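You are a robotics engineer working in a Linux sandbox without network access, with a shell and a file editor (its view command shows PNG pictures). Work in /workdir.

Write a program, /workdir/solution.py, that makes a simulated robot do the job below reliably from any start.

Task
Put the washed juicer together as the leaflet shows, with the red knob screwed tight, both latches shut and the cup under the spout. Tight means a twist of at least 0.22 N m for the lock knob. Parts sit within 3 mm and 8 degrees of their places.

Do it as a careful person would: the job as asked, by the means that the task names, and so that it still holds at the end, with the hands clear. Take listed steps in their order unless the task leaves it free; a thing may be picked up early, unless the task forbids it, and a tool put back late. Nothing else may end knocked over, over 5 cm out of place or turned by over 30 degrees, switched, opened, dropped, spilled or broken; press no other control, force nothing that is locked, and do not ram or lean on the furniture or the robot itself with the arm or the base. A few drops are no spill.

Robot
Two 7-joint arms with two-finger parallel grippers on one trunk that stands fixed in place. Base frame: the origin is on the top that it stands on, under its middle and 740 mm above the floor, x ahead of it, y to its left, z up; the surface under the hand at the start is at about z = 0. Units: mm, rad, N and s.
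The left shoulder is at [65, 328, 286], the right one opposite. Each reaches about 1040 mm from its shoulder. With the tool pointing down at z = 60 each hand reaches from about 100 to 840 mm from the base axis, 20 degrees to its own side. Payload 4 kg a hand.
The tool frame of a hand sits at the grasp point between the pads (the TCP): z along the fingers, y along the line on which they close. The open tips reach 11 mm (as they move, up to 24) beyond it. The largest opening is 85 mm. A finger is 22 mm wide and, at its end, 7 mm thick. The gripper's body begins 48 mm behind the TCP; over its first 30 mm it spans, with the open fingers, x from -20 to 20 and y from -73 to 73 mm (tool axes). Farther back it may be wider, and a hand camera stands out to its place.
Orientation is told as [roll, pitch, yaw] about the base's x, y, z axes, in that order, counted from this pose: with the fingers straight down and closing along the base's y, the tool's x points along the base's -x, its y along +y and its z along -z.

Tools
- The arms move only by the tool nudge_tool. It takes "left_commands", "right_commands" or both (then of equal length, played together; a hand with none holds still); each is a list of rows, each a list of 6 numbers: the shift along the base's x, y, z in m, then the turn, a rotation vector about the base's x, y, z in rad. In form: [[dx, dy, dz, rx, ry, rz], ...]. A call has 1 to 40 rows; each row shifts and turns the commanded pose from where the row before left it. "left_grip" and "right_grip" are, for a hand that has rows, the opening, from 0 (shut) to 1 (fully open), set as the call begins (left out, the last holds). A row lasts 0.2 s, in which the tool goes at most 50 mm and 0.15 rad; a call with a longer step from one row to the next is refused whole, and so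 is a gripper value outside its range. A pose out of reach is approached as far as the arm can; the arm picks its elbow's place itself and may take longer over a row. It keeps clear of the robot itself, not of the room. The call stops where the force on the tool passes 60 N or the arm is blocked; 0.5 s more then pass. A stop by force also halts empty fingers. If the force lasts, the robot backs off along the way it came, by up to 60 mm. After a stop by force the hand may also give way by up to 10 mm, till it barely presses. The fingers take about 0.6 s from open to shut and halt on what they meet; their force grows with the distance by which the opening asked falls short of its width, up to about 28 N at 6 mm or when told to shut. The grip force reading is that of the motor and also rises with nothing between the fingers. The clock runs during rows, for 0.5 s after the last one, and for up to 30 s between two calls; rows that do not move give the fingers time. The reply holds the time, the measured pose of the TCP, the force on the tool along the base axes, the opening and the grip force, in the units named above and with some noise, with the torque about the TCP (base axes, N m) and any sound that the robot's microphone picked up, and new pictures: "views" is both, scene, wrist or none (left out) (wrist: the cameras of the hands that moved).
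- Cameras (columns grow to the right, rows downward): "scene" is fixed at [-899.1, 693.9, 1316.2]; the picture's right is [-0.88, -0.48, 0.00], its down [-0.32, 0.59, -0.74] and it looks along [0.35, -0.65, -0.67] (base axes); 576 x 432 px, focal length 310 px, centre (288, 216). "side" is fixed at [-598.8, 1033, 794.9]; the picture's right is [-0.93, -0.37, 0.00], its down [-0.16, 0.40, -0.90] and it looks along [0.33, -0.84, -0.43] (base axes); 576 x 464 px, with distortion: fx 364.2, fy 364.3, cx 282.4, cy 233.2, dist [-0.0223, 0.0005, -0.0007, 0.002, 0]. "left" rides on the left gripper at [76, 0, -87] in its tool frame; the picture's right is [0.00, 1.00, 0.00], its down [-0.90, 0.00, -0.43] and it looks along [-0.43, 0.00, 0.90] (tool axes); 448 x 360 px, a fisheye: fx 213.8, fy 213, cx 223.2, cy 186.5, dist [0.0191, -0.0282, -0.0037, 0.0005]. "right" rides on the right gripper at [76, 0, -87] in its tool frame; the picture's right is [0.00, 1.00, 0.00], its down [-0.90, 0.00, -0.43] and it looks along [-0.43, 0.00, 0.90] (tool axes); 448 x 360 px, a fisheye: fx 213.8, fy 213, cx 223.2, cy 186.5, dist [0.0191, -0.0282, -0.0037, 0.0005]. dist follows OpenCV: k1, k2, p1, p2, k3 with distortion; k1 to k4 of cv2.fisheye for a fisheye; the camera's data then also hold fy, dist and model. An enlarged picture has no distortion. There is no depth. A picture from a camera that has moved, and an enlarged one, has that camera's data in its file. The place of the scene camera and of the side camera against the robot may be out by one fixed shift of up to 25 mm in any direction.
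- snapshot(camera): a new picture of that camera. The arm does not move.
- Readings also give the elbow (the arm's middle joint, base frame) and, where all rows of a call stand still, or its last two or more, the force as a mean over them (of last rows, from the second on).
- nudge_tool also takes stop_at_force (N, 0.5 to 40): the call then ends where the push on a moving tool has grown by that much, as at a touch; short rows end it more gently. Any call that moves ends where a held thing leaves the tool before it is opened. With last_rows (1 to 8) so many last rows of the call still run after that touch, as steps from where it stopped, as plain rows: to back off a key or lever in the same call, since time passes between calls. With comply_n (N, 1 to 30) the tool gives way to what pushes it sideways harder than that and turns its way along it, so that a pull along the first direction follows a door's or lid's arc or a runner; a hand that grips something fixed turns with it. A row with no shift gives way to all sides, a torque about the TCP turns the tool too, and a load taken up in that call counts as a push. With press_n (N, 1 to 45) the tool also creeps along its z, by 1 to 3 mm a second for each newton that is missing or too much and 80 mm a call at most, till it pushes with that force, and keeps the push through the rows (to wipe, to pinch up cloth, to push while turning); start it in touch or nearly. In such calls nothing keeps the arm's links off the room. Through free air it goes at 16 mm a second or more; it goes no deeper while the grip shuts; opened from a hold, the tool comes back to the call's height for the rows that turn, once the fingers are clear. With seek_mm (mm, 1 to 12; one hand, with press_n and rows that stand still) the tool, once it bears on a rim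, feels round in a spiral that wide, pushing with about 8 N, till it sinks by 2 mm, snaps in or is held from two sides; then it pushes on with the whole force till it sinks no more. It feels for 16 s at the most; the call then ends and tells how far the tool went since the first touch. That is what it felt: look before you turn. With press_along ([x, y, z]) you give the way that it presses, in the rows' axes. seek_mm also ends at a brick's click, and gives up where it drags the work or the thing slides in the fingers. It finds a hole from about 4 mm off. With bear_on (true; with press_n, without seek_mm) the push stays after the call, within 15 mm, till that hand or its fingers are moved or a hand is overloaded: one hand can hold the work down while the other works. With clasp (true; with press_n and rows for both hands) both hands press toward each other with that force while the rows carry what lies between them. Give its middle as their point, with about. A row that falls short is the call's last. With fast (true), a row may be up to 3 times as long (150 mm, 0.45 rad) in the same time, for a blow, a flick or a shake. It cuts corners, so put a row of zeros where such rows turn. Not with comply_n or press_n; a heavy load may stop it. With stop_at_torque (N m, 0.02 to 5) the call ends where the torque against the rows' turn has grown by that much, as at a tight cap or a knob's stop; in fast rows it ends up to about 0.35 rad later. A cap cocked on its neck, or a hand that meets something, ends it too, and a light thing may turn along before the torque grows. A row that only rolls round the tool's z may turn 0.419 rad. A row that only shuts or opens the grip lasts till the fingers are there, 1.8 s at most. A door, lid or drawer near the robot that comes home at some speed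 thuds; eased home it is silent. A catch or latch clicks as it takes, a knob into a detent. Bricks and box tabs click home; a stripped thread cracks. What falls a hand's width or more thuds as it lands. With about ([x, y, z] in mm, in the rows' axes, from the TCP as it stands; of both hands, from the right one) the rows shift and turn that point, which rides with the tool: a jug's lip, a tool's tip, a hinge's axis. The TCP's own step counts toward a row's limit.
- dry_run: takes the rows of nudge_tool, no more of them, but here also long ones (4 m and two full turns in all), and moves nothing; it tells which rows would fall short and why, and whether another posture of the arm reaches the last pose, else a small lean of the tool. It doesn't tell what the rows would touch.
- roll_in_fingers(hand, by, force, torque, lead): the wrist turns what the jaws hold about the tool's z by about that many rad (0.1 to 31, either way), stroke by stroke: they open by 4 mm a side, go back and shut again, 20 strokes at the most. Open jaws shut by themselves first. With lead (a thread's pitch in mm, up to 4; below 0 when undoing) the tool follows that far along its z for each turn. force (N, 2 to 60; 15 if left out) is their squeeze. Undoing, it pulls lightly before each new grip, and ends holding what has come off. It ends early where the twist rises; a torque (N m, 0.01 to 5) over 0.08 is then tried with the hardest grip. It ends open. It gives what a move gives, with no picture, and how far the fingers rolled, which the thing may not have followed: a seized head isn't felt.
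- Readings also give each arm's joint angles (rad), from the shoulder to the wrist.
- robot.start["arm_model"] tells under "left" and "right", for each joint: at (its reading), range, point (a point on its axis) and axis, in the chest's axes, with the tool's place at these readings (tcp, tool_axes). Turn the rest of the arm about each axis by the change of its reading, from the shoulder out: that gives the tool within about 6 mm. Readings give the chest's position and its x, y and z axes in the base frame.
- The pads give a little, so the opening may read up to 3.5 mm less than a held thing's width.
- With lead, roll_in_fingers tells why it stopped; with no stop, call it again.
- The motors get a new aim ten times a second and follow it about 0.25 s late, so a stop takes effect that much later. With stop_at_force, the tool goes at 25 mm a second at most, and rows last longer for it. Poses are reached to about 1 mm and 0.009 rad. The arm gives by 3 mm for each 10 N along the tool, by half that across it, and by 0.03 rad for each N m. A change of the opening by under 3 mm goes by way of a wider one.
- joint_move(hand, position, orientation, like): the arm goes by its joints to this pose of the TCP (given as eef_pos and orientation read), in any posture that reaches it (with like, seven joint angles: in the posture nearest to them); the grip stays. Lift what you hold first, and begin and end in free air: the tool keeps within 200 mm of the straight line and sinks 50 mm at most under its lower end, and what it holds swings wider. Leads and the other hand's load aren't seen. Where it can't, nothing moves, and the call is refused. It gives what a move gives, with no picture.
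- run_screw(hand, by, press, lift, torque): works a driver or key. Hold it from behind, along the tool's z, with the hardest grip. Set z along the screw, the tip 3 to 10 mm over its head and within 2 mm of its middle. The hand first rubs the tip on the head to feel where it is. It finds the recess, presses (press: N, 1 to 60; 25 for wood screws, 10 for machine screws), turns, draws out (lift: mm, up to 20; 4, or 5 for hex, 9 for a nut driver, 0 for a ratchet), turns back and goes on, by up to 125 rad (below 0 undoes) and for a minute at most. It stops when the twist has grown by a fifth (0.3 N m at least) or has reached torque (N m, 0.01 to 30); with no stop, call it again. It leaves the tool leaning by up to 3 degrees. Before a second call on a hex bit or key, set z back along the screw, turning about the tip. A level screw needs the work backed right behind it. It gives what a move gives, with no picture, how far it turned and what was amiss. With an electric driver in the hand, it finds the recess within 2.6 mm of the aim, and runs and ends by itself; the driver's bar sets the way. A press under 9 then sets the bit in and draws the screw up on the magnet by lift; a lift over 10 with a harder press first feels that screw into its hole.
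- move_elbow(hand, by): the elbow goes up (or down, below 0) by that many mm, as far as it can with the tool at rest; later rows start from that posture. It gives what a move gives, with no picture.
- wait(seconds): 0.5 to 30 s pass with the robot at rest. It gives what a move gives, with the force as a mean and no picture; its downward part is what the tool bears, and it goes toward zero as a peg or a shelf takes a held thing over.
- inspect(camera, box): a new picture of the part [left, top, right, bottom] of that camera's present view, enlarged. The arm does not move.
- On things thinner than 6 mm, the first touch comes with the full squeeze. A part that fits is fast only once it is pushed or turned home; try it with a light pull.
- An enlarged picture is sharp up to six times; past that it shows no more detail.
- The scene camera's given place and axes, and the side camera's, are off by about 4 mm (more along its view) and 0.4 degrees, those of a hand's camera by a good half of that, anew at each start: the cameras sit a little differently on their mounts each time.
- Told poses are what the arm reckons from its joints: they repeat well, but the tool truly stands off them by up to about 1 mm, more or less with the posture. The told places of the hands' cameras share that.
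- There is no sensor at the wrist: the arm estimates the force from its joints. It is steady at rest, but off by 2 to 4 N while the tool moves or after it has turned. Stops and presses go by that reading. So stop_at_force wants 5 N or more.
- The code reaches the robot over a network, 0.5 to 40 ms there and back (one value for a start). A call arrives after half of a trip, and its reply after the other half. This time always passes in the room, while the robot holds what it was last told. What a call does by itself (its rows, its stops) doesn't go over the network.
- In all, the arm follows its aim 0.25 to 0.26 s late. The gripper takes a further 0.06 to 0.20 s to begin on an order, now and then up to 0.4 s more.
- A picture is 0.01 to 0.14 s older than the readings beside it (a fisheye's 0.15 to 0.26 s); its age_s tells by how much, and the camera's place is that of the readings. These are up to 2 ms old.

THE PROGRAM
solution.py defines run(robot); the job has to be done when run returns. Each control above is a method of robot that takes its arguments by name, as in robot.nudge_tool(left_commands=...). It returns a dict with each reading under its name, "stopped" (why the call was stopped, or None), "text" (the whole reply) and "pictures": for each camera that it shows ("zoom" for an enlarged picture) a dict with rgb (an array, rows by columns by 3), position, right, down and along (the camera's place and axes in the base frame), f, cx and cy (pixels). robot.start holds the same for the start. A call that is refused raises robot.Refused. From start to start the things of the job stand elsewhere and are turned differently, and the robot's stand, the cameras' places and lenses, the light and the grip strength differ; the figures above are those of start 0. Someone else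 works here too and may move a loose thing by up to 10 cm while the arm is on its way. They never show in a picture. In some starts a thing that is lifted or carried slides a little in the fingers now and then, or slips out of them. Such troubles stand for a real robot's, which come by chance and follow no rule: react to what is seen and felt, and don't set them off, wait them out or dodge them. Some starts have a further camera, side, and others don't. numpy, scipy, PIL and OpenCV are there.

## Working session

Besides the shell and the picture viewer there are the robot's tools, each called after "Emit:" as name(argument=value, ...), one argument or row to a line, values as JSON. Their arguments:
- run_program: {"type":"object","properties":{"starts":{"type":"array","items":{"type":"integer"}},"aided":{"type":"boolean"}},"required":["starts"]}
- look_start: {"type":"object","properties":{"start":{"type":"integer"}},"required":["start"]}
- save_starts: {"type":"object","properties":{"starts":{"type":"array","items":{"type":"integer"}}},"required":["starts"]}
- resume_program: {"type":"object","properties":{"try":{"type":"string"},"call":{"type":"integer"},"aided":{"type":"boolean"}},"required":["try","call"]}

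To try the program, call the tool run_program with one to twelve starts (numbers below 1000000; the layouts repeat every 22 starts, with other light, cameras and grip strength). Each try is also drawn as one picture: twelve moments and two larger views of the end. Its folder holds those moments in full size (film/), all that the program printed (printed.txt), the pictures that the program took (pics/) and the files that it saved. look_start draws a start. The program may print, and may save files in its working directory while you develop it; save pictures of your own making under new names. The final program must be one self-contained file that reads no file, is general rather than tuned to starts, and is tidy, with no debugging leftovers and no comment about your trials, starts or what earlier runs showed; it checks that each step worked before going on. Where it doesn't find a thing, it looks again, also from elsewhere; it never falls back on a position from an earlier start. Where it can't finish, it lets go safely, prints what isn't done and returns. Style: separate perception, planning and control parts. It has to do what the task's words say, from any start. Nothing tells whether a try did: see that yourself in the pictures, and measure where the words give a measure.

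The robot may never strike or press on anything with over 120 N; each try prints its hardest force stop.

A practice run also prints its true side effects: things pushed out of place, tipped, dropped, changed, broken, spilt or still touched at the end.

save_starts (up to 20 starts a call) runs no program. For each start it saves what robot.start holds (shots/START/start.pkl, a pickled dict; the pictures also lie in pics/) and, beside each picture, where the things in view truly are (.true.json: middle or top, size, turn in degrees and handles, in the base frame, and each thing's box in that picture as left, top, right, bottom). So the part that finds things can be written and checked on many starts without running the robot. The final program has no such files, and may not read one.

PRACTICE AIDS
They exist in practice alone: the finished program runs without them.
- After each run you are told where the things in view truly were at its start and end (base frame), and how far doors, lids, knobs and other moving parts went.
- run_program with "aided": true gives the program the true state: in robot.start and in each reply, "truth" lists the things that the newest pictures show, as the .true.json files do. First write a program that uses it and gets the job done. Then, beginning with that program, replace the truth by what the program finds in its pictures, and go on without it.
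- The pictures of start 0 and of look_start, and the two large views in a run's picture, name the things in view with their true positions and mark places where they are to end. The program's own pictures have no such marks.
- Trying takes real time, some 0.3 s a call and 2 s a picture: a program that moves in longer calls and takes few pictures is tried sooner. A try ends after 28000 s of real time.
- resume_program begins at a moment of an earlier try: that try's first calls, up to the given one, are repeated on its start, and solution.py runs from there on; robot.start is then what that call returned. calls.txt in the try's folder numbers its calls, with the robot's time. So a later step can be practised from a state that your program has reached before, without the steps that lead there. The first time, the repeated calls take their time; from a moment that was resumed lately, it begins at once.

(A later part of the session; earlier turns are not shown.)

```bash
cd /workdir; wc -l src/*.py; cat tools/build.py; ls runs | tail -15
```

```text
   114 src/a_geometry.py
   157 src/b_shapes.py
   289 src/c_models.py
   224 src/d_vision.py
   307 src/e_search.py
   736 src/f_planning.py
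   147 src/g_control.py
   107 src/h_arms.py
   314 src/i_looking.py
   377 src/j_job.py
  2772 total
"""python3 tools/build.py [hook file]  -> solution.py"""
import sys,glob,re
out=[]
for f in sorted(glob.glob('/workdir/src/[a-z]_*.py')):
    s=re.sub(r'^from [a-z]_\w+ import \*\n','',open(f).read(),flags=re.M).strip('\n'); out.append(s)
s='\n\n\n'.join(out)+'\n'
if len(sys.argv)>1:
    s="import os\nos.environ['OMP_NUM_THREADS']=os.environ['OPENBLAS_NUM_THREADS']='1'\n"+s
    for h in sys.argv[1:]: s+='\n\n'+open(f'/workdir/tools/{h}.py').read()
else:
    s=re.sub(r'^def note\(.*\n    pass\n\n\n','',s,flags=re.M)
    s=re.sub(r'^ *note\(.*\n','',s,flags=re.M)
open('/workdir/solution.py','w').write(s); compile(s,'solution.py','exec'); print(len(s.splitlines()),'lines')
031_start131
031_start132
031_start133
031_start134
032_start135
032_start136
032_start137
032_start138
032_start139
032_start140
032_start141
032_start142
032_start143
032_start144
032_start145
```

```bash
cd /workdir; cat src/g_control.py src/h_arms.py
```

```text
from f_planning import *

# ======================================================================================
# Control, part 1: one hand
# ======================================================================================

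ROWS_PER_CALL = 40
STILL = [0.0] * 6
LEAST_HOLD = 3.0
Load = collections.namedtuple("Load", "part pose grasp")


class Mishap(Exception):
    """Something did not go as planned; another try may work."""


class Stopped(Mishap):
    """A hand met something on its way."""

    def __init__(self, hand):
        super().__init__(f"the {hand.name} hand met something")


class Lost(Exception):
    """The job cannot be finished."""


def rows_along(poses, step, spin):
    """Rows through the poses, of up to `step` mm and `spin` rad each, that start and end gently."""
    marks = np.cumsum([0] + [max(distance / step, angle / spin, 1e-9) for distance, angle in map(gap, poses, poses[1:])])
    shares = np.ones(1) if marks[-1] <= 1 else np.r_[0.5, np.ones(math.ceil(marks[-1]) - 1), 0.5]
    places = np.interp(np.cumsum(shares) / shares.sum() * marks[-1], marks, np.arange(len(poses)))
    index = np.minimum(places.astype(int), len(poses) - 2)
    stops = [poses[0]] + [between(poses[k], poses[k + 1], place - k) for k, place in zip(index, places)]
    return [[*map(float, (b[:3, 3] - a[:3, 3]) / 1000), *map(float, rotvec(b[:3, :3] @ a[:3, :3].T))]
            for a, b in zip(stops, stops[1:])]


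class Hand:
    """One arm with its gripper and its camera."""

    def __init__(self, robot, name):
        self.robot, self.name = robot, name
        self.load = None
        self.mount, self.calibrated = np.eye(4), False
        self.read(robot.start)
        self.lens = robot.start["pictures"][name]
        self.camera = inverse(self.tool) @ camera_pose(self.lens)

    def read(self, reply):
        own = {key[len(self.name) + 1:]: value for key, value in reply.items() if key.startswith(self.name + "_")}
        self.tool = frame(own["eef_pos"], Rotation.from_euler("xyz", own["orientation"]).as_matrix() @ TOOL_DOWN)
        self.posture, self.elbow = np.array(own["joint angles"]), np.array(own["elbow"])
        self.width, self.grip_force, self.force = own["width"], own["grip_force"], np.array(own["contact_force"])
        self.stopped, self.heard = reply.get("stopped") or "", str(reply.get("heard") or "")
        if self.load is not None and ("left the tool" in self.stopped or self.width < self.load.grasp.width / 3):
            part, self.load = self.load.part, None
            raise Mishap(f"the {part.name} slipped out of the fingers")

    def nudge(self, rows, opening=None, **options):
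        if opening is not None:
            options[f"{self.name}_grip"] = float(np.clip(opening / FULL_OPENING, 0, 1))
        self.read(self.robot.nudge_tool(**{f"{self.name}_commands": rows}, **options))

    def grip(self, opening):
        self.nudge([STILL], opening)

    def clasp(self, width, squeeze):
        """Shuts the fingers by `squeeze` past the width of a thing, and by a little more if that gives no hold."""
        self.grip(width - squeeze)
        if self.grip_force < LEAST_HOLD:
            self.grip(width - squeeze - 3.1)

    def ease_off(self, width):
        """Takes the squeeze off by steps, so that a thing that hangs loosely is not set swinging."""
        for opening in (width - 2.7, width + 0.5):
            self.grip(opening)

    def wait(self, seconds):
        self.read(self.robot.wait(seconds=seconds))

    def follow(self, poses, step=42.0, spin=0.135, opening=None, **options):
        """Runs through the poses; tells whether nothing stopped the hand."""
        rows = rows_along([self.tool, *poses], step, spin)
        for k in range(0, len(rows), ROWS_PER_CALL):
            self.nudge(rows[k:k + ROWS_PER_CALL], None if k else opening, **options)
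            if self.stopped:
                return False
        return True

    def go(self, pose, step=25.0, within=0.45, **options):
        """Moves straight to the pose and corrects what is left over."""
        for _ in range(3):
            distance, angle = gap(self.tool, pose)
            if distance < within and angle < within / 60:
                break
            if not self.follow([pose], step, 0.11, **options):
                raise Stopped(self)
        if gap(self.tool, pose)[0] > 4:
            raise Mishap(f"the {self.name} hand falls short of its aim")

    def swing(self, pose, posture):
        """Moves by the joints; tells whether the robot found a way."""
        orientation = Rotation.from_matrix(pose[:3, :3] @ TOOL_DOWN).as_euler("xyz")
        try:
            self.read(self.robot.joint_move(hand=self.name, position=pose[:3, 3].tolist(),
                                            orientation=orientation.tolist(), like=posture.tolist()))
        except self.robot.Refused:
            return False
        if self.stopped:
            raise Stopped(self)
        return True

    def press(self, direction, force, rows=5, **options):
        self.nudge([STILL] * rows, press_n=force, press_along=unit(direction).tolist(), **options)

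    def roll(self, by, torque, lead):
        """Turns what is between the fingers, stroke by stroke; tells by how much."""
        reply = self.robot.roll_in_fingers(hand=self.name, by=by, force=15, torque=torque, lead=lead)
        self.read(reply)
        return abs(reply["fingers rolled"])

    def holding_at(self, pose):
        """The tool's pose that puts its load at `pose`."""
        return pose @ inverse(self.load.pose)

    def picture(self, middle, half):
        """An enlarged view of the square about `middle`, both given as tangents from the camera's axis."""
        along = np.linspace(-half, half, 9)
        sides = middle + np.array([[(-half, t) for t in along], [(t, -half) for t in along],
                                   [(half, t) for t in along], [(t, half) for t in along]])
        off_axis = np.arctan(np.linalg.norm(sides, axis=-1, keepdims=True))
        bent = off_axis * np.polyval([*self.lens["dist"][::-1], 1], off_axis ** 2)
        pixels = unit(sides) * bent * (self.lens["f"], self.lens["fy"]) + (self.lens["cx"], self.lens["cy"])
        size = np.array(self.lens["rgb"].shape[1::-1])
        low = np.clip((pixels[0, :, 0].max(), pixels[1, :, 1].max()), 4, size - 28)
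        high = np.clip((pixels[2, :, 0].min(), pixels[3, :, 1].min()), low + 24, size - 4)
        reply = self.robot.inspect(camera=self.name, box=np.r_[low, high].round().astype(int).tolist())
        fingers = hand_shape(round(min(self.width, FULL_OPENING)), 8, 0.8).solid(self.tool)
        return View(reply["pictures"]["zoom"], self.mount, fingers)

    def look(self, points, margin):
        """An enlarged view of the points and of all within `margin` of them."""
        local = apply(inverse(self.tool @ self.camera @ self.mount), np.reshape(points, (-1, 3)))
        local = (local[:, None] + margin * np.vstack([np.eye(3), -np.eye(3)])).reshape(-1, 3)
        tangents = np.clip(local[:, :2] / np.maximum(local[:, 2:], 20), (-1.3, -1.15), (1.3, 0.9))
        return self.picture((tangents.min(0) + tangents.max(0)) / 2, max(np.ptp(tangents, axis=0).max() / 2, 0.1))
from g_control import *

# ======================================================================================
# Control, part 2: moving both arms about
# ======================================================================================

BERTHS = (20, 12, 6)


def note(*words):
    pass


class Arms:
    """Both hands. One works at a time, while the other waits aside."""

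    def __init__(self, robot):
        self.hands = {name: Hand(robot, name) for name in HANDS}
        self.scene = Scene({name: Arm(robot.start, name) for name in HANDS})
        self.scene.idle = {name: self.balls(hand) for name, hand in self.hands.items()}

    @property
    def busy(self):
        return self.hands.get(self.scene.busy)

    def balls(self, hand):
        return self.scene.arms[hand.name].balls(hand.tool, hand.elbow)

    def use(self, name):
        """Gives the table over to one hand."""
        if self.scene.busy not in (None, name):
            self.park(self.busy)
        self.scene.busy = name
        return self.hands[name]

    def park(self, hand):
        rest = self.scene.rest_pose(hand.name)
        if gap(hand.tool, rest)[0] > 5:
            self.travel(hand, rest)
        self.scene.idle[hand.name] = self.scene.rest_balls(hand.name)

    def hold_still(self, hand):
        """Leaves a hand where it is, with its load, for the other to work round; gives that other hand."""
        shape = hand_shape(round(hand.width))
        self.scene.things["still hand"] = (shape if hand.load is None else shape + hand.load.part.shape.moved(hand.load.pose), hand.tool)
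        self.scene.idle[hand.name] = self.balls(hand)
        self.scene.busy = other_hand(hand.name)
        return self.busy

    def leave_alone(self, hand):
        """Parks a hand that has been working at the other one, which then has the table to itself."""
        staying = self.hands[other_hand(hand.name)]
        try:
            self.park(self.hold_still(staying))
        finally:
            self.scene.idle[hand.name] = self.balls(hand)
            self.scene.busy = staying.name
            del self.scene.things["still hand"]

    def travel(self, hand, goal, opening=None, onward=()):
        """Takes the hand, with what it holds, through free air to the goal, from where it is to go `onward`."""
        last_posture = self.scene.posture_before(hand.name, [goal, *onward])
        if last_posture is None:
            raise Mishap(f"the {hand.name} hand cannot reach its goal")
        load = None if hand.load is None else apply(hand.load.pose, hand.load.part.shape.skin(8.0))
        for berth in BERTHS:
            transit = Transit(self.scene, hand.name, hand.tool, goal, hand.width, load, berth)
            way = transit.way(hand.posture, last_posture)
            if way:
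                break
        else:
            self.swing_over(hand, goal, last_posture)
        note("berth", berth) if berth < 20 else None
        self.advance(hand, transit, way or [])
        if opening is not None and abs(opening - hand.width) > 1.5:
            hand.grip(opening)
        hand.go(goal, within=2.0)

    def advance(self, hand, transit, way):
        """Goes along the way by the joints as far as they can run straight, else by rows.

        Where the robot refuses a joint move, it might make the next by a detour; so the rest goes by rows.
        """
        while way:
            count = next((k for k in range(len(way), 0, -1) if transit.runs_straight((hand.tool, hand.posture), way[k - 1])), 0)
            if not count or not hand.swing(*way[count - 1]):
                count = len(way) if count else 3
                note("by rows", count)
                if not hand.follow([tool for tool, _ in way[:count]], 32, 0.11):
                    raise Stopped(hand)
            way = way[count:]

    def unwind(self, hand, angle):
        """Rolls the tool in place till the last joint is about back at `angle`, which also brings the elbow back."""
        roll = self.scene.arms[hand.name].signs[6] * (angle - hand.posture[6])
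        if abs(roll) > 0.5:
            hand.follow([hand.tool @ turn(z=share * roll) for share in (0.35, 0.7, 1)])

    def swing_over(self, hand, goal, posture):
        """Goes high above everything, where no lower way is found."""
        note("NO WAY; swinging")
        start, end = (shift(z=max(0, 360 - pose[2, 3])) @ pose for pose in (hand.tool, goal))
        hand.follow([start], 30)
        above = self.scene.posture_before(hand.name, [end, goal])
        if not hand.swing(end, posture if above is None else above):
            raise Mishap(f"the {hand.name} hand finds no way")
        hand.follow([goal], 30)
```

```bash
cd /workdir; cat src/j_job.py
```

```text
from i_looking import *

# ======================================================================================
# Control, part 4: the job
# ======================================================================================

TRIES_PER_STEP = 12
TRIES_AT_SEAT = 4
DRAWER_OFFSETS = (0, 2.5, -2.5, 0)
TIP_ROLL_LIMITS = np.radians(np.linspace(4, 7.5, 10))
SCREWING_CALLS = 7
THREAD_PITCH = 1.25
TIGHTENING_TORQUE, LEAST_TORQUE = 0.32, 0.26


class Job:
    def __init__(self, robot):
        self.arms = Arms(robot)
        self.scene, self.lookout = self.arms.scene, Lookout(self.arms)
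        self.failed = collections.defaultdict(list)

    # ---- taking and leaving

    def take(self, part, pick):
        """Picks the part up; tells whether it stood as the plan had it."""
        scene, lookout = self.scene, self.lookout
        hand, grasp = lookout.ready(pick.hand), pick.grasp
        tool = scene.pose(part) @ grasp.tool
        self.arms.travel(hand, shift(*pick.lift) @ tool, pick.opening, [tool])
        lookout.look_round(hand, part)
        above, around = hand.tool, scene.cloud(tool[:3, 3], 300, part.name)
        for span in (14, 6):
            tool = lookout.sight(hand, part, span) @ grasp.tool
            way_in = np.array([shift(*share * pick.lift) @ tool for share in (0.4, 0.2, 0.1, 0)])
            if gap(hand.tool, tool)[1] > 0.35 or scene.clearance(way_in, pick.opening, around).min() < 0.5:
                hand.go(above, within=2.0)
                return False
            hand.go(way_in[0], within=1.2)
        self.seize(hand, part, grasp, tool)
        hand.follow([shift(*pick.lift) @ tool], 18)
        self.check_load(hand)
        return True

    def check_load(self, hand):
        if not self.lookout.sight_load(hand):
            raise Mishap(f"the {hand.load.part.name} cannot be made out in the fingers")

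    def seize(self, hand, part, grasp, tool):
        """Brings the open fingers round the part and shuts them."""
        hand.go(tool, 5, 0.8, stop_at_force=10)
        hand.clasp(grasp.width, part.squeeze)
        note("shut", hand.width, grasp.width, hand.grip_force)
        if not max(grasp.width - 5, 1.0) < hand.width < grasp.width + 3.5 or hand.grip_force < LEAST_HOLD:
            raise Mishap(f"the fingers missed the {part.name}")
        self.scene.take(part)
        hand.load = Load(part, inverse(grasp.tool), grasp)

    def let_go(self, hand, opening, far=False):
        if hand.load is not None:
            (part, held, grasp), hand.load = hand.load, None
            self.scene.put(part, hand.tool @ held)
            if part is TIP:
                hand.ease_off(grasp.width)
        hand.grip(opening)
        way = way_out(hand.tool, far)
        hand.follow(way[1:-2], 10)
        hand.follow(way[-1:], 25)

    def carry(self, hand, place):
        """Takes the load to where its way into the place begins."""
        tools = [hand.holding_at(shift(*offset) @ place.target) for offset in (*place.lead, (0, 0, 0))]
        self.arms.travel(hand, tools[0], onward=tools[1:])

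    def set_down(self, hand, place):
        part, _, grasp = hand.load
        self.carry(hand, place)
        doubt = 2 if self.lookout.sight_load(hand) else 25
        hand.follow([hand.holding_at(shift(z=8 + doubt) @ place.target)], 20)
        hand.follow([hand.holding_at(shift(z=1 - doubt) @ place.target)], 2, stop_at_force=7)
        self.let_go(hand, place.opening, not grasp.fits)
        self.scene.put(part, slid(place.target, self.scene.pose(part)))
        self.lookout.sight(hand, part, 8)

    def hand_over(self, giver, meeting):
        """Passes the load to the other hand in the air. Whatever happens, one hand ends parked and empty."""
        arms, scene, part = self.arms, self.scene, giver.load.part
        arms.travel(giver, giver.holding_at(meeting.pose))
        self.check_load(giver)
        tool = giver.tool @ giver.load.pose @ meeting.grasp.tool
        leaving, opening = arms.hold_still(giver), meeting.opening
        try:
            arms.travel(leaving, tool @ shift(z=-HAND_OVER_RUN), opening, [tool])
            leaving.go(tool @ shift(z=-35), 12, 1.0, stop_at_force=10)
            self.seize(leaving, part, meeting.grasp, tool)
            leaving, opening = giver, meeting.release
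        finally:
            leaving.load = None
            leaving.grip(opening)
            leaving.follow([leaving.tool @ shift(z=-HAND_OVER_RUN)], 15)
            arms.leave_alone(leaving)
        self.check_load(arms.busy)

    # ---- fitting

    def aim(self, hand, place):
        """Lines the load up above its seat; gives the seat."""
        part = hand.load.part
        for _ in range(3):
            self.check_load(hand)
            self.lookout.sight_seat(hand, part)
            seat = self.scene.nearest_seat(part, hand.tool @ hand.load.pose)
            above = hand.holding_at(shift(*place.lead[0]) @ seat)
            distance, angle = gap(hand.tool, above)
            note("aim", distance, angle)
            if distance < 4 and angle < 0.05:
                break
            hand.go(above, within=1.0)
        return seat

    def lead_in(self, hand, lead, seat):
        """Brings the load to just before its seat; tells whether it met nothing on the way."""
        part, tool = hand.load.part, hand.holding_at(seat)
        try:
            if len(lead) > 1:
                hand.go(shift(*lead[0]) @ tool, within=1.0)
            hand.go(shift(*lead[1] if len(lead) > 1 else UP * (part.thread + part.mouth + 4)) @ tool, 5, stop_at_force=12)
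        except Stopped:
            note("stopped on the lead", hand.tool[:3, 3] - tool[:3, 3], hand.force)
            return False
        return True

    def push_in(self, hand, lead, seat, feeling):
        """Presses the load into its seat, or onto the start of its thread; tells whether it went all the way."""
        part = hand.load.part
        tool = hand.holding_at(shift(z=part.thread) @ seat)
        if len(lead) > 1:
            inward = -unit(lead[1] * (1, 1, 0))
            hand.follow([shift(*(inward * 2 + UP * lead[1, 2])) @ tool], 3, stop_at_force=10)
        else:
            inward = -UP
            hand.follow([shift(z=-2 if part.push else -0.7) @ tool], 2, stop_at_force=9)
        note("in", part, Finding(hand.tool @ hand.load.pose, 0, 0), hand.tool[:3, 3] - tool[:3, 3], hand.force, hand.stopped, hand.heard)

        def short():
            return (tool[:3, 3] - hand.tool[:3, 3]) @ inward

        if feeling and short() > 2.5:
            hand.press(inward, 9, seek_mm=4)
            note("sought", hand.tool[:3, 3] - tool[:3, 3], hand.force, hand.stopped, hand.heard)
        for _ in range(4 if part.push else 0):
            before = short()
            hand.press(inward, part.push)
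            note("pressed", part, Finding(hand.tool @ hand.load.pose, 0, 0), hand.tool[:3, 3] - tool[:3, 3], hand.force, hand.stopped, hand.heard)
            if before - short() < 0.5 or short() < -3:
                break
        return short() < 4

    def fit_in(self, hand, place):
        """Puts the load into its seat, and takes it out for another try where it is not home."""
        part, _, grasp = hand.load
        self.carry(hand, place)
        for attempt in range(TRIES_AT_SEAT):
            seat = self.aim(hand, place) @ shift(DRAWER_OFFSETS[attempt] if part is DRAWER else 0)
            if self.lead_in(hand, place.lead, seat) and self.push_in(hand, place.lead, seat, attempt > 0):
                wrist = hand.posture[6]
                if part.thread:
                    self.screw(hand, seat)
                self.let_go(hand, place.opening)
                if self.lookout.is_home(hand, part) or (part is CUP and self.centre_cup(hand, grasp, place.opening)):
                    self.scene.assembly.append(part.name)
                    return self.arms.unwind(hand, wrist)
                self.take_again(hand, part, grasp)
                if part.thread:
                    self.unscrew(hand)
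            self.pull_out(hand, place.lead, seat)
        raise Mishap(f"the {part.name} does not go in")

    def take_again(self, hand, part, grasp):
        pose = self.scene.pose(part)
        tool = (slid(self.scene.nearest_seat(part, pose), pose) if part is TIP else pose) @ grasp.tool
        hand.go(shift(z=45) @ tool, within=1.0)
        self.seize(hand, part, grasp, tool)

    def centre_cup(self, hand, grasp, opening):
        """Shifts the cup, which nothing guides, from where it stands to its seat; tells whether it ends there."""
        for _ in range(TRIES_AT_SEAT):
            self.take_again(hand, CUP, grasp)
            tool = hand.holding_at(self.scene.nearest_seat(CUP, hand.tool @ hand.load.pose))
            hand.follow([shift(z=4) @ hand.tool], 3)
            hand.go(shift(z=4) @ tool)
            hand.follow([shift(z=-0.7) @ tool], 2, stop_at_force=9)
            self.let_go(hand, opening)
            if self.lookout.is_home(hand, CUP):
                return True
        return False

    def pull_out(self, hand, lead, seat):
        """Takes the load back along as much of the lead as it has come."""
        tool = frame(hand.holding_at(seat)[:3, 3], hand.tool[:3, :3])
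        behind = [offset for offset in lead[:0:-1] if tool[2, 3] + offset[2] > hand.tool[2, 3] - 5] + [lead[0]]
        if not hand.follow([shift(*offset) @ tool for offset in behind], 8):
            raise Mishap(f"the {hand.load.part.name} is stuck")

    def screw(self, hand, seat):
        part, hand.load = hand.load.part, None
        self.scene.put(part, seat)
        for call in range(SCREWING_CALLS):
            turned = hand.roll(31, TIGHTENING_TORQUE if call < SCREWING_CALLS - 2 else LEAST_TORQUE, THREAD_PITCH)
            note("rolled", turned, hand.stopped, hand.tool[:3, 3])
            if "twist" in hand.stopped and turned < 0.5:
                return
        raise Mishap(f"the {part.name} does not get tight")

    def unscrew(self, hand):
        for _ in range(SCREWING_CALLS):
            hand.roll(-31, 2 * TIGHTENING_TORQUE, -THREAD_PITCH)
            note("unrolled", hand.stopped, hand.tool[:3, 3], hand.width)
            if hand.width < hand.load.grasp.width + 2:
                return
        raise Mishap(f"the {hand.load.part.name} does not come off")

    # ---- the steps

    def get_ready(self):
        for name in HANDS:
            self.arms.park(self.arms.use(name))
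        self.lookout.survey()
        return True

    def assemble(self, part):
        """Takes one more move towards fitting the part; tells whether it is home."""
        scene = self.scene
        if part in self.lookout.upset:
            self.lookout.examine(part)
            if self.has_come_home(part):
                scene.assembly.append(part.name)
                return True
        move = plan_step(scene, part, self.failed[part])
        plan = plan_clearing(scene, part) if move is None else (part, move)
        if plan is None:
            scene.clutter = scene.clutter[:0]
            self.lookout.doubt(part)
            raise Mishap(f"there is no way to handle the {part.name}")
        self.carry_out(*plan)
        return part.name in scene.assembly

    def has_come_home(self, part):
        """Whether a part that was lost sits in its seat; the spout tip is pushed home in the next step."""
        pose = self.scene.pose(part)
        if part.thread or not is_upright(pose) or gap(pose, self.scene.nearest_seat(part, pose))[0] > 15:
            return False
        return self.lookout.is_home(self.arms.busy, part) or part is TIP

    def carry_out(self, part, move):
        pick, place, home, meeting = move
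        note("plan", part.name, pick.hand, pick.opening, pick.lift, pick.grasp.tool[:3, 3], pick.grasp.tool[:3, 2], pick.grasp.width, place.lead, place.opening, home)
        try:
            if self.take(part, pick):
                if meeting is not None:
                    self.lookout.upset.add(part)
                    self.hand_over(self.arms.busy, meeting)
                (self.fit_in if home else self.set_down)(self.arms.busy, place)
        except Mishap:
            self.failed[part].append(pick.grasp)
            self.lookout.upset.add(part)
            raise

    def level_tip(self):
        """Pinches the spout tip, which can roll on the spout, till it hangs level; tells whether it does."""
        scene, lookout = self.scene, self.lookout
        if TIP.name not in scene.assembly and not self.assemble(TIP):
            return False
        pick = plan_levelling(scene)
        if pick is None:
            raise Mishap("there is no way to reach the spout tip")
        hand, tool = lookout.ready(pick.hand), scene.seats(TIP)[0] @ pick.grasp.tool
        self.arms.travel(hand, shift(*pick.lift) @ tool, pick.opening, [tool])
        for limit in TIP_ROLL_LIMITS:
            if lookout.is_home(hand, TIP) and lookout.tip_is_level(hand, limit):
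                return True
            seat = scene.seats(TIP)[0]
            tool = seat @ pick.grasp.tool
            hand.go(shift(*0.4 * pick.lift) @ tool, within=1.0)
            hand.go(tool, 5, 0.5, stop_at_force=10)
            hand.grip(0)
            hand.press(-seat[:3, 0], 9)
            note("pinched", hand.width, hand.force)
            hand.ease_off(pick.grasp.width)
            hand.grip(pick.opening)
            hand.follow([shift(*share * pick.lift) @ tool for share in (0.4, 1)], 12)
        return False

    def shut_latch(self, side):
        """Pushes one latch home with the shut fingers; tells whether it took."""
        scene = self.scene
        plan = plan_latch(scene, side)
        if plan is None:
            raise Mishap("there is no way to reach the latch")
        hand, before = self.lookout.ready(plan[0]), scene.pose(MOTOR)
        self.arms.travel(hand, shift(z=60) @ before @ plan[1][0], 0, before @ plan[1][[0, -1]])
        self.lookout.sight_assembly(hand, apply(scene.pose(MOTOR), (0, 0, 180)), 70)
        tools = scene.pose(MOTOR) @ plan[1]
        hand.go(tools[0], 5, 1.0, stop_at_force=10)
        hand.follow(tools[1:], 3, stop_at_force=25)
        clicked = "click" in hand.heard
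        note("latch", side, (inverse(tools[-1]) @ hand.tool)[:3, 3], hand.force, hand.stopped, hand.heard)
        hand.follow([shift(*12 * side * scene.pose(MOTOR)[:3, 0]) @ hand.tool], 6)
        hand.follow([shift(z=60) @ hand.tool], 25)
        shut = self.lookout.is_shut(hand, side) or clicked
        if shut:
            scene.put_latch(side, 0.0)
        return shut

    def steps(self):
        """The leaflet's steps, each as its name and a call that tells whether it is done."""
        steps = [(f"fit the {part.name}", functools.partial(self.assemble, part)) for part in PARTS]
        latches = [(f"shut the latch {where}", functools.partial(self.shut_latch, side))
                   for side, where in ((1, "by the spout"), (-1, "opposite the spout"))]
        level = [("level the spout tip", self.level_tip)]
        after_tip, after_cover = PARTS.index(TIP) + 1, PARTS.index(COVER) + 1
        return ([("find the parts", self.get_ready)] + steps[:after_tip] + level + steps[after_tip:after_cover] + latches
                + steps[after_cover:] + level)

    # ---- the whole

    def free_hand(self):
        """Stands what the busy hand holds on the table, or opens it and backs off."""
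        hand = self.arms.busy
        if hand.load is not None:
            part, held, grasp = hand.load
            place = plan_set_down(self.scene, hand.name, hand.tool[:3, 3], part, grasp._replace(tool=inverse(held)))
            if place is not None:
                return self.set_down(hand, place)
            hand.follow([shift(z=-hand.tool[2, 3]) @ hand.tool], 5, stop_at_force=7)
        self.let_go(hand, hand.width + 10)

    def achieve(self, step):
        """Tries a step till it is done, and takes stock after each mishap."""
        trouble = None
        for _ in range(TRIES_PER_STEP):
            try:
                if trouble is not None:
                    self.free_hand()
                    self.lookout.survey(trouble)
                    trouble = None
                if step():
                    return
            except Mishap as mishap:
                note("MISHAP", mishap)
                print(f"Trying again: {mishap}.")
                trouble = self.arms.busy.tool[:3, 3]
        raise Lost("too many tries failed")

    def work(self):
        steps = self.steps()
        try:
            while steps:
                self.achieve(steps[0][1])
                del steps[0]
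        except Lost as reason:
            note("GIVING UP", reason)
            print(f"Giving up, {reason}. Not done: {'; '.join(name for name, _ in steps)}.")
        self.withdraw()

    def withdraw(self):
        """Leaves the hands empty and clear of the work."""
        hand = self.arms.busy
        try:
            if hand.load is not None:
                self.free_hand()
            self.arms.park(hand)
        except Mishap as mishap:
            print(f"The {hand.name} hand could not withdraw: {mishap}.")


def run(robot):
    Job(robot).work()
```

```bash
cd /workdir; cat src/i_looking.py
```

```text
from h_arms import *

# ======================================================================================
# Control, part 3: looking, which keeps the scene up to date
# ======================================================================================

LARGE_FIRST = ((BOWL,), (DISH, BASKET, COVER, DRAWER, COLLAR, CUP), (PUSHER, KNOB, COUPLING, TIP))
FACING_THE_ROBOT = np.radians(np.arange(-114, -65, 1.5))


class Lookout:
    def __init__(self, arms):
        self.arms, self.scene = arms, arms.scene
        self.mistaken = collections.defaultdict(list)
        self.upset, self.origins, self.first_views = set(), {}, []

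    def ready(self, name):
        """The hand, with the table to itself and its camera's seat known."""
        hand = self.arms.use(name)
        if not hand.calibrated:
            self.calibrate(hand)
        return hand

    def past_arms(self, hand, view):
        """The view, with both arms and the hand's load counted as hiding what lies behind them."""
        balls = [self.arms.balls(each)[:11 if each is hand else None] for each in self.arms.hands.values()]
        view.blockers = np.concatenate([view.blockers, ball_triangles(np.concatenate(balls))])
        if hand.load is not None:
            view.blockers = np.concatenate([view.blockers, hand.load.part.shape.solid(hand.tool @ hand.load.pose)])
        return view

    def look(self, hand, points, margin):
        return self.past_arms(hand, hand.look(points, margin))

    def scan(self, stations):
        """Views of the table from each of the stations that a hand can reach."""
        views = []
        for tool in stations:
            cost, name = min((self.scene.reach(name, tool)[0][0] + 2 * (name != self.scene.busy), name) for name in HANDS)
            if np.isfinite(cost) and self.scene.room([tool], FULL_OPENING)[0] > 20:
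                hand = self.arms.use(name)
                self.arms.travel(hand, tool, FULL_OPENING)
                hand.nudge([STILL])
                views += [self.past_arms(hand, hand.picture((aside, -0.44), 0.56)) for aside in (0.5, -0.48)]
        return views

    def overview(self, views, without=()):
        eyes = np.array([view.eye[:2] for view in views])
        known = np.concatenate([shape.solid(pose) for shape, pose in self.scene.all_but(without)])
        return Overview(views, (-130, eyes[:, 1].min() - 330), (790, eyes[:, 1].max() + 330), known)

    def survey(self, near=None):
        """Finds the motor unit and all loose parts; after a mishap, it first looks only around `near`."""
        scene, views = self.scene, []
        for stations in survey_rounds(near):
            fresh = self.scan(stations)
            views += fresh
            if fresh:
                self.seek_juicer(views)
                self.revisit(fresh, scene.loose())
                self.seek_parts(views, LIKELY - 0.03 if len(views) > 4 else SURE - 0.08)
            missing = [part.name for part in [MOTOR] + scene.loose() if scene.pose(part) is None]
            if not missing:
                if scene.table is None:
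                    scene.mark_out_table()
                    scene.clutter, self.first_views = self.overview(views).clutter(scene.footprints()), views
                return
        raise Lost("not found: " + ", ".join(missing))

    def seek_juicer(self, views):
        """Searches for the motor unit, with what is built on it, unless the views leave it where it was."""
        scene, whole, pose = self.scene, MOTOR, self.scene.pose(MOTOR)
        if pose is not None:
            whole = Part(MOTOR.name, scene.assembly_shape())
            found = recognise(views, whole, upright(*pose[:2, 3], 0, yaw_of(pose)), scene.solids(pose[:3, 3], scene.assembly))
            note("revisit", MOTOR, found)
            if found.score > DOUBTFUL or found.points < 2 * whole.radius:
                return
        found = search(self.overview(views, scene.assembly), whole, whole.rests[0], scene.all_but(scene.assembly), lambda _: 1.0)
        note("found", MOTOR, found)
        if found.pose is not None and pose is not None:
            scene.move(MOTOR, found.pose)
        elif found.pose is not None:
            scene.put(MOTOR, found.pose)
            for side in (1, -1):
                scene.put_latch(side, LATCH_OPEN)

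    def seek_parts(self, views, least):
        """Searches the views for the parts that have no known place; a finding has to score over `least`."""
        scene = self.scene
        for group in LARGE_FIRST if scene.pose(MOTOR) is not None else ():
            missing = [part for part in group if part in scene.loose() and scene.pose(part) is None]
            overview = self.overview(views) if missing else None
            for part in missing:
                self.seek_part(overview, part, least)
            if BOWL in missing and scene.table is None:
                self.seek_leaflets(self.overview(views))

    def seek_part(self, overview, part, least):
        """Searches for one part; once the work has begun, it may also have fallen over or into its seat."""
        scene, findings = self.scene, []
        if part in self.origins and part is scene.loose()[0] and not part.thread:
            seat = scene.seats(part)[0]
            found = recognise(overview.views, part, seat, scene.solids(seat[:3, 3], []))
            findings.append(found._replace(score=found.score * self.plausible(part, seat) * 0.9))
            note("found at seat", part, findings[-1])
        for rest in part.rests[:1 if scene.table is None else None]:
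            if all(found.score < SURE for found in findings):
                findings.append(search(overview, part, rest, scene.things.values(), functools.partial(self.plausible, part),
                                       is_fixture=functools.partial(self.is_fixture, part)))
                note("found", part, findings[-1], tilt_of(rest.pose))
        best = max(findings, key=lambda found: found.score + 0.04 * (found.pose is not None and is_upright(found.pose)))
        if best.pose is not None and best.score > least:
            scene.put(part, best.pose)
            scene.sweep(part)
        if scene.table is not None:
            self.upset.add(part)

    def plausible(self, part, pose):
        """A part is less likely far from the motor unit, on old clutter, and where a close look did not bear it out."""
        middle = apply(pose, part.middle)
        remote = np.clip((np.linalg.norm(middle - self.scene.pose(MOTOR)[:3, 3]) - 620) / 200, 0, 1)
        cluttered = (np.linalg.norm(self.scene.clutter[:, :2] - middle[:2], axis=1) < 0.7 * part.radius).sum() > 9
        mistakes = sum(gap(pose, other)[0] < 20 for other in self.mistaken[part])
        return (1 - 0.2 * remote) * 0.8 ** (cluttered and part in self.origins) * 0.85 ** mistakes

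    def is_fixture(self, part, found):
        """Whether the first survey showed the same thing there, while the part itself stood elsewhere."""
        middle = apply(found.pose, part.middle)
        if part not in self.origins or np.linalg.norm(middle - self.origins[part]) < 1.5 * part.radius:
            return False
        before = recognise(self.first_views, part, found.pose, np.zeros((0, 3, 3)))
        note("before", part, found, before)
        return before.score > max(found.score - 0.15, DOUBTFUL)

    def doubt(self, part):
        """Gives up the belief in a part's place."""
        self.mistaken[part].append(self.scene.pose(part))
        self.scene.take(part)

    def seek_leaflets(self, overview):
        """Finds the leaflets that stand behind the work, to keep clear of them."""
        scene = self.scene
        for _ in range(3):
            found = search(overview, LEAFLET, LEAFLET.rests[0], scene.things.values(),
                           lambda pose: float(pose[0, 3] > scene.pose(MOTOR)[0, 3] + 140), FACING_THE_ROBOT)
            note("leaflet", found)
            if found.score < 0.64:
                return
            scene.things[f"leaflet {len(scene.things)}"] = (LEAFLET.shape, found.pose)

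    def revisit(self, views, parts):
        """Measures again those of the parts that the views show, and forgets the places of those that are gone."""
        scene = self.scene
        for part in parts:
            pose = scene.pose(part)
            if pose is not None:
                found = recognise(views, part, pose, scene.solids(pose[:3, 3], [part.name]))
                note("revisit", part, found)
                if found.score > LIKELY:
                    scene.put(part, found.pose)
                elif found.score < FAINT and found.points > 1.5 * part.radius:
                    scene.take(part)

    def calibrate(self, hand):
        """Finds how the camera truly sits on the hand, from views of one thing with the wrist turned."""
        scene = self.scene
        for part in [MOTOR] + sorted(scene.loose(), key=lambda part: -part.radius * bool(part.tint)):
            pose = scene.pose(part)
            whole = Part(part.name, scene.assembly_shape()) if part is MOTOR else part
            spot = apply(pose, (0, part.middle[1] / 2, 0))
            tools = np.array([frame((*spot[:2], max(whole.height + 90, 200)), rot(UP * a) @ TOOL_DOWN) for a in ALL_ROUND])
            cost, angles = scene.reach(hand.name, tools)
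            cost[scene.clearance(tools, FULL_OPENING, scene.cloud(spot, 250, spacing=8.0)) < 15] = np.inf
            if np.isfinite(cost).sum() < 12:
                continue
            views, sign = [], math.copysign(1, hand.posture[6])
            for roll in (2.1 * sign, 0, -2.1 * sign):
                self.arms.travel(hand, tools[np.argmin(np.abs(angles[:, 6] - roll) + 1e3 * np.isinf(cost))], FULL_OPENING)
                hand.nudge([STILL])
                views += [self.look(hand, apply(pose, whole.box), 12), self.look(hand, apply(pose, UP * whole.height * 0.8), 75)]
            others = scene.solids(spot, scene.assembly if part is MOTOR else [part.name])
            start = slid(pose, locate_resting(views[2], whole, pose, 15, others).pose)
            fitted = fit(views, whole.shape, start, (5, 5, 0.3, 0.002, 0.002, 0.05 * bool(part.period)), others,
                         (20, 14, 9, 5, 3, 2, 1.5), mount_loose=(3, 3, 3, 0.006, 0.006, 0.006))
            score = agreement(views, whole.shape, fitted, others)[0]
            note("calibrated", hand.name, part, Finding(fitted, score, 0), hand.mount[:3, 3], rotvec(hand.mount[:3, :3]) * 57.3)
            if score > LIKELY:
                scene.move(part, slid(pose, fitted))
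                hand.calibrated = True
                return
            hand.mount[:] = np.eye(4)

    def look_round(self, hand, part):
        """Measures the neighbours of a part that the hand is about to take."""
        scene = self.scene
        near = [other for other in scene.loose()
                if other is not part and gap(scene.pose(other), scene.pose(part))[0] < 170 + other.radius]
        if near:
            self.revisit([self.past_arms(hand, hand.picture((0, -0.15), 0.95))], near)
        for other in near:
            if scene.pose(other) is None:
                raise Mishap(f"the {other.name} is not where it was")

    def sight(self, hand, part, span):
        """Measures a loose part from close by; gives its pose as this camera sees it."""
        scene = self.scene
        pose = scene.pose(part)
        view, others = self.look(hand, apply(pose, part.box), span), scene.solids(pose[:3, 3], [part.name])
        starts = part.look_alikes(pose) if is_upright(pose) else [pose]
        findings = [tinted(view, part, locate_resting(view, part, start, span, others)) for start in starts]
        note("twins", [round(evidence(f)) for f in findings]) if len(findings) > 1 else None
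        pose, found = max(zip(starts, findings), key=lambda option: evidence(option[1]))
        note("sight", part, found)
        if found.score < DOUBTFUL:
            self.doubt(part)
            raise Mishap(f"the {part.name} is not where it was")
        self.origins.setdefault(part, apply(pose, part.middle))
        scene.put(part, slid(pose, keyed(view, part, found.pose, others)))
        return shift(z=found.pose[2, 3] - pose[2, 3]) @ scene.pose(part)

    def examine(self, part):
        """Looks at a part from all sides to tell how it lies."""
        scene, views = self.scene, []
        name, tools = plan_viewpoints(scene, part)
        hand, pose = self.ready(name), scene.pose(part)
        for tool in tools[::1 if hand.posture[6] < 0 else -1]:
            self.arms.travel(hand, tool, FULL_OPENING)
            hand.nudge([STILL])
            views.append(self.look(hand, apply(pose, part.box), 30))
        found = scrutinise(views, part, pose, scene.solids(pose[:3, 3], [part.name])) if views else Finding(pose, 0.0, 0)
        note("examined", part, found, len(views))
        if found.score < LIKELY:
            self.doubt(part)
            raise Mishap(f"the {part.name} is not where it seemed to be")
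        scene.put(part, found.pose)
        self.upset.discard(part)

    def sight_assembly(self, hand, points, margin):
        """Measures the juicer as built so far, in a wide view and a close one of the points; gives these views."""
        scene = self.scene
        motor = scene.pose(MOTOR)
        motor = upright(*motor[:2, 3], 0, yaw_of(motor))
        views = [self.look(hand, apply(motor, (10, -40, 100)), 150), self.look(hand, points, margin)]
        shape, others = scene.assembly_shape(), scene.solids(motor[:3, 3], scene.assembly)
        for span, swing in ((8, 0.04), (110, 0.5)):
            found = locate(views, shape, motor, span, swing, (4, 4, 0.35, 0.002, 0.002, 0.03), others)
            note("assembly", MOTOR, found)
            if found.score > DOUBTFUL:
                scene.move(MOTOR, found.pose)
                return views
        raise Mishap("the juicer is not where it was")

    def sight_seat(self, hand, part):
        """Measures the juicer, and then the mate of the part more closely."""
        scene, mate = self.scene, part.mate
        seat = scene.seats(part)[0]
        views = self.sight_assembly(hand, seat[:3, 3] + UP * min(part.height, part.mouth), min(part.radius + 25, 90))
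        others = scene.solids(seat[:3, 3], [mate.name])
        pose = fit(views, mate.shape, scene.pose(mate), (0.8, 0.8, 0.3, 0.002, 0.002, 0.03), others, (3, 2, 1.5))
        note("mate", mate, Finding(pose, *agreement(views, mate.shape, pose, others)))
        scene.move(mate, pose)

    def sight_load(self, hand):
        """Measures how the part sits in the fingers; tells whether it could be made out."""
        part, held, grasp = hand.load
        pose = hand.tool @ held
        found = locate_held(hand.look(apply(pose, part.box), 6), part, pose, hand.tool)
        note("load", part, found, "slid", (inverse(hand.tool) @ found.pose @ grasp.tool)[:3, 3], rotvec((inverse(hand.tool) @ found.pose @ grasp.tool)[:3, :3]) * 57.3, hand.width)
        if found.score > FAINT:
            hand.load = Load(part, inverse(hand.tool) @ found.pose, grasp)
        return found.score > FAINT

    def is_home(self, hand, part):
        """Measures a part that was let go at its seat, and tells whether it sits there."""
        scene = self.scene
        for margin in (10, 30):
            views = self.sight_assembly(hand, apply(scene.pose(part), part.box), margin)
            seat = scene.nearest_seat(part, scene.pose(part))
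            found = locate_seated(views, part, seat, scene.solids(seat[:3, 3], [part.name]))
            distance, angle = gap(seat @ shift(*part.middle), found.pose @ shift(*part.middle))
            note("check", part, found, (inverse(seat) @ found.pose @ shift(*part.middle))[:3, 3] - part.middle, distance, angle)
            if found.score > FAINT:
                home = distance < part.within[0] and angle < part.within[1]
                scene.put(part, seat if home else found.pose)
                return home
        scene.take(part)
        raise Mishap(f"the {part.name} is not at its seat")

    def tip_is_level(self, hand, limit):
        """Whether the spout tip is pushed on and stays within `limit` of level; it may be swinging, so it is watched."""
        seat = self.scene.seats(TIP)[0]
        others, rolls = self.scene.solids(seat[:3, 3], [TIP.name]), []
        for pause in (0.5, 0.56, 0.62, 0.53, 0.68, 0.59):
            hand.wait(pause)
            found = locate_hanging(self.look(hand, apply(seat, TIP.box), 8), seat, others)
            off = inverse(seat) @ found.pose
            rolls.append(rotvec(off[:3, :3])[0])
            note("roll", TIP, found, off[:3, 3], math.degrees(rolls[-1]))
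            if np.abs(rolls).max() + np.ptp(rolls) / 2 > limit or off[0, 3] > 28 * limit:
                return False
        return True

    def is_shut(self, hand, side):
        """Whether the picture bears out that latch better shut than ajar."""
        scene = self.scene
        motor = scene.pose(MOTOR)
        view, others = self.look(hand, apply(motor, (100 * side, -68, 135)), 60), scene.solids(motor[:3, 3], [f"latch {side}"])
        angles = np.linspace(0, LATCH_OPEN, 16)
        poses = [fit([view], LATCH, motor @ latch_pose(side, a), (0.6, 0.6, 0.4, 0, 0.01, 0), others, (4, 2)) for a in angles]
        scores = [agreement([view], LATCH, pose, others)[0] for pose in poses]
        note("latch scores", np.round(scores, 2))
        scene.put_latch(side, angles[np.argmax(scores)])
        return np.argmax(scores) <= 1
```

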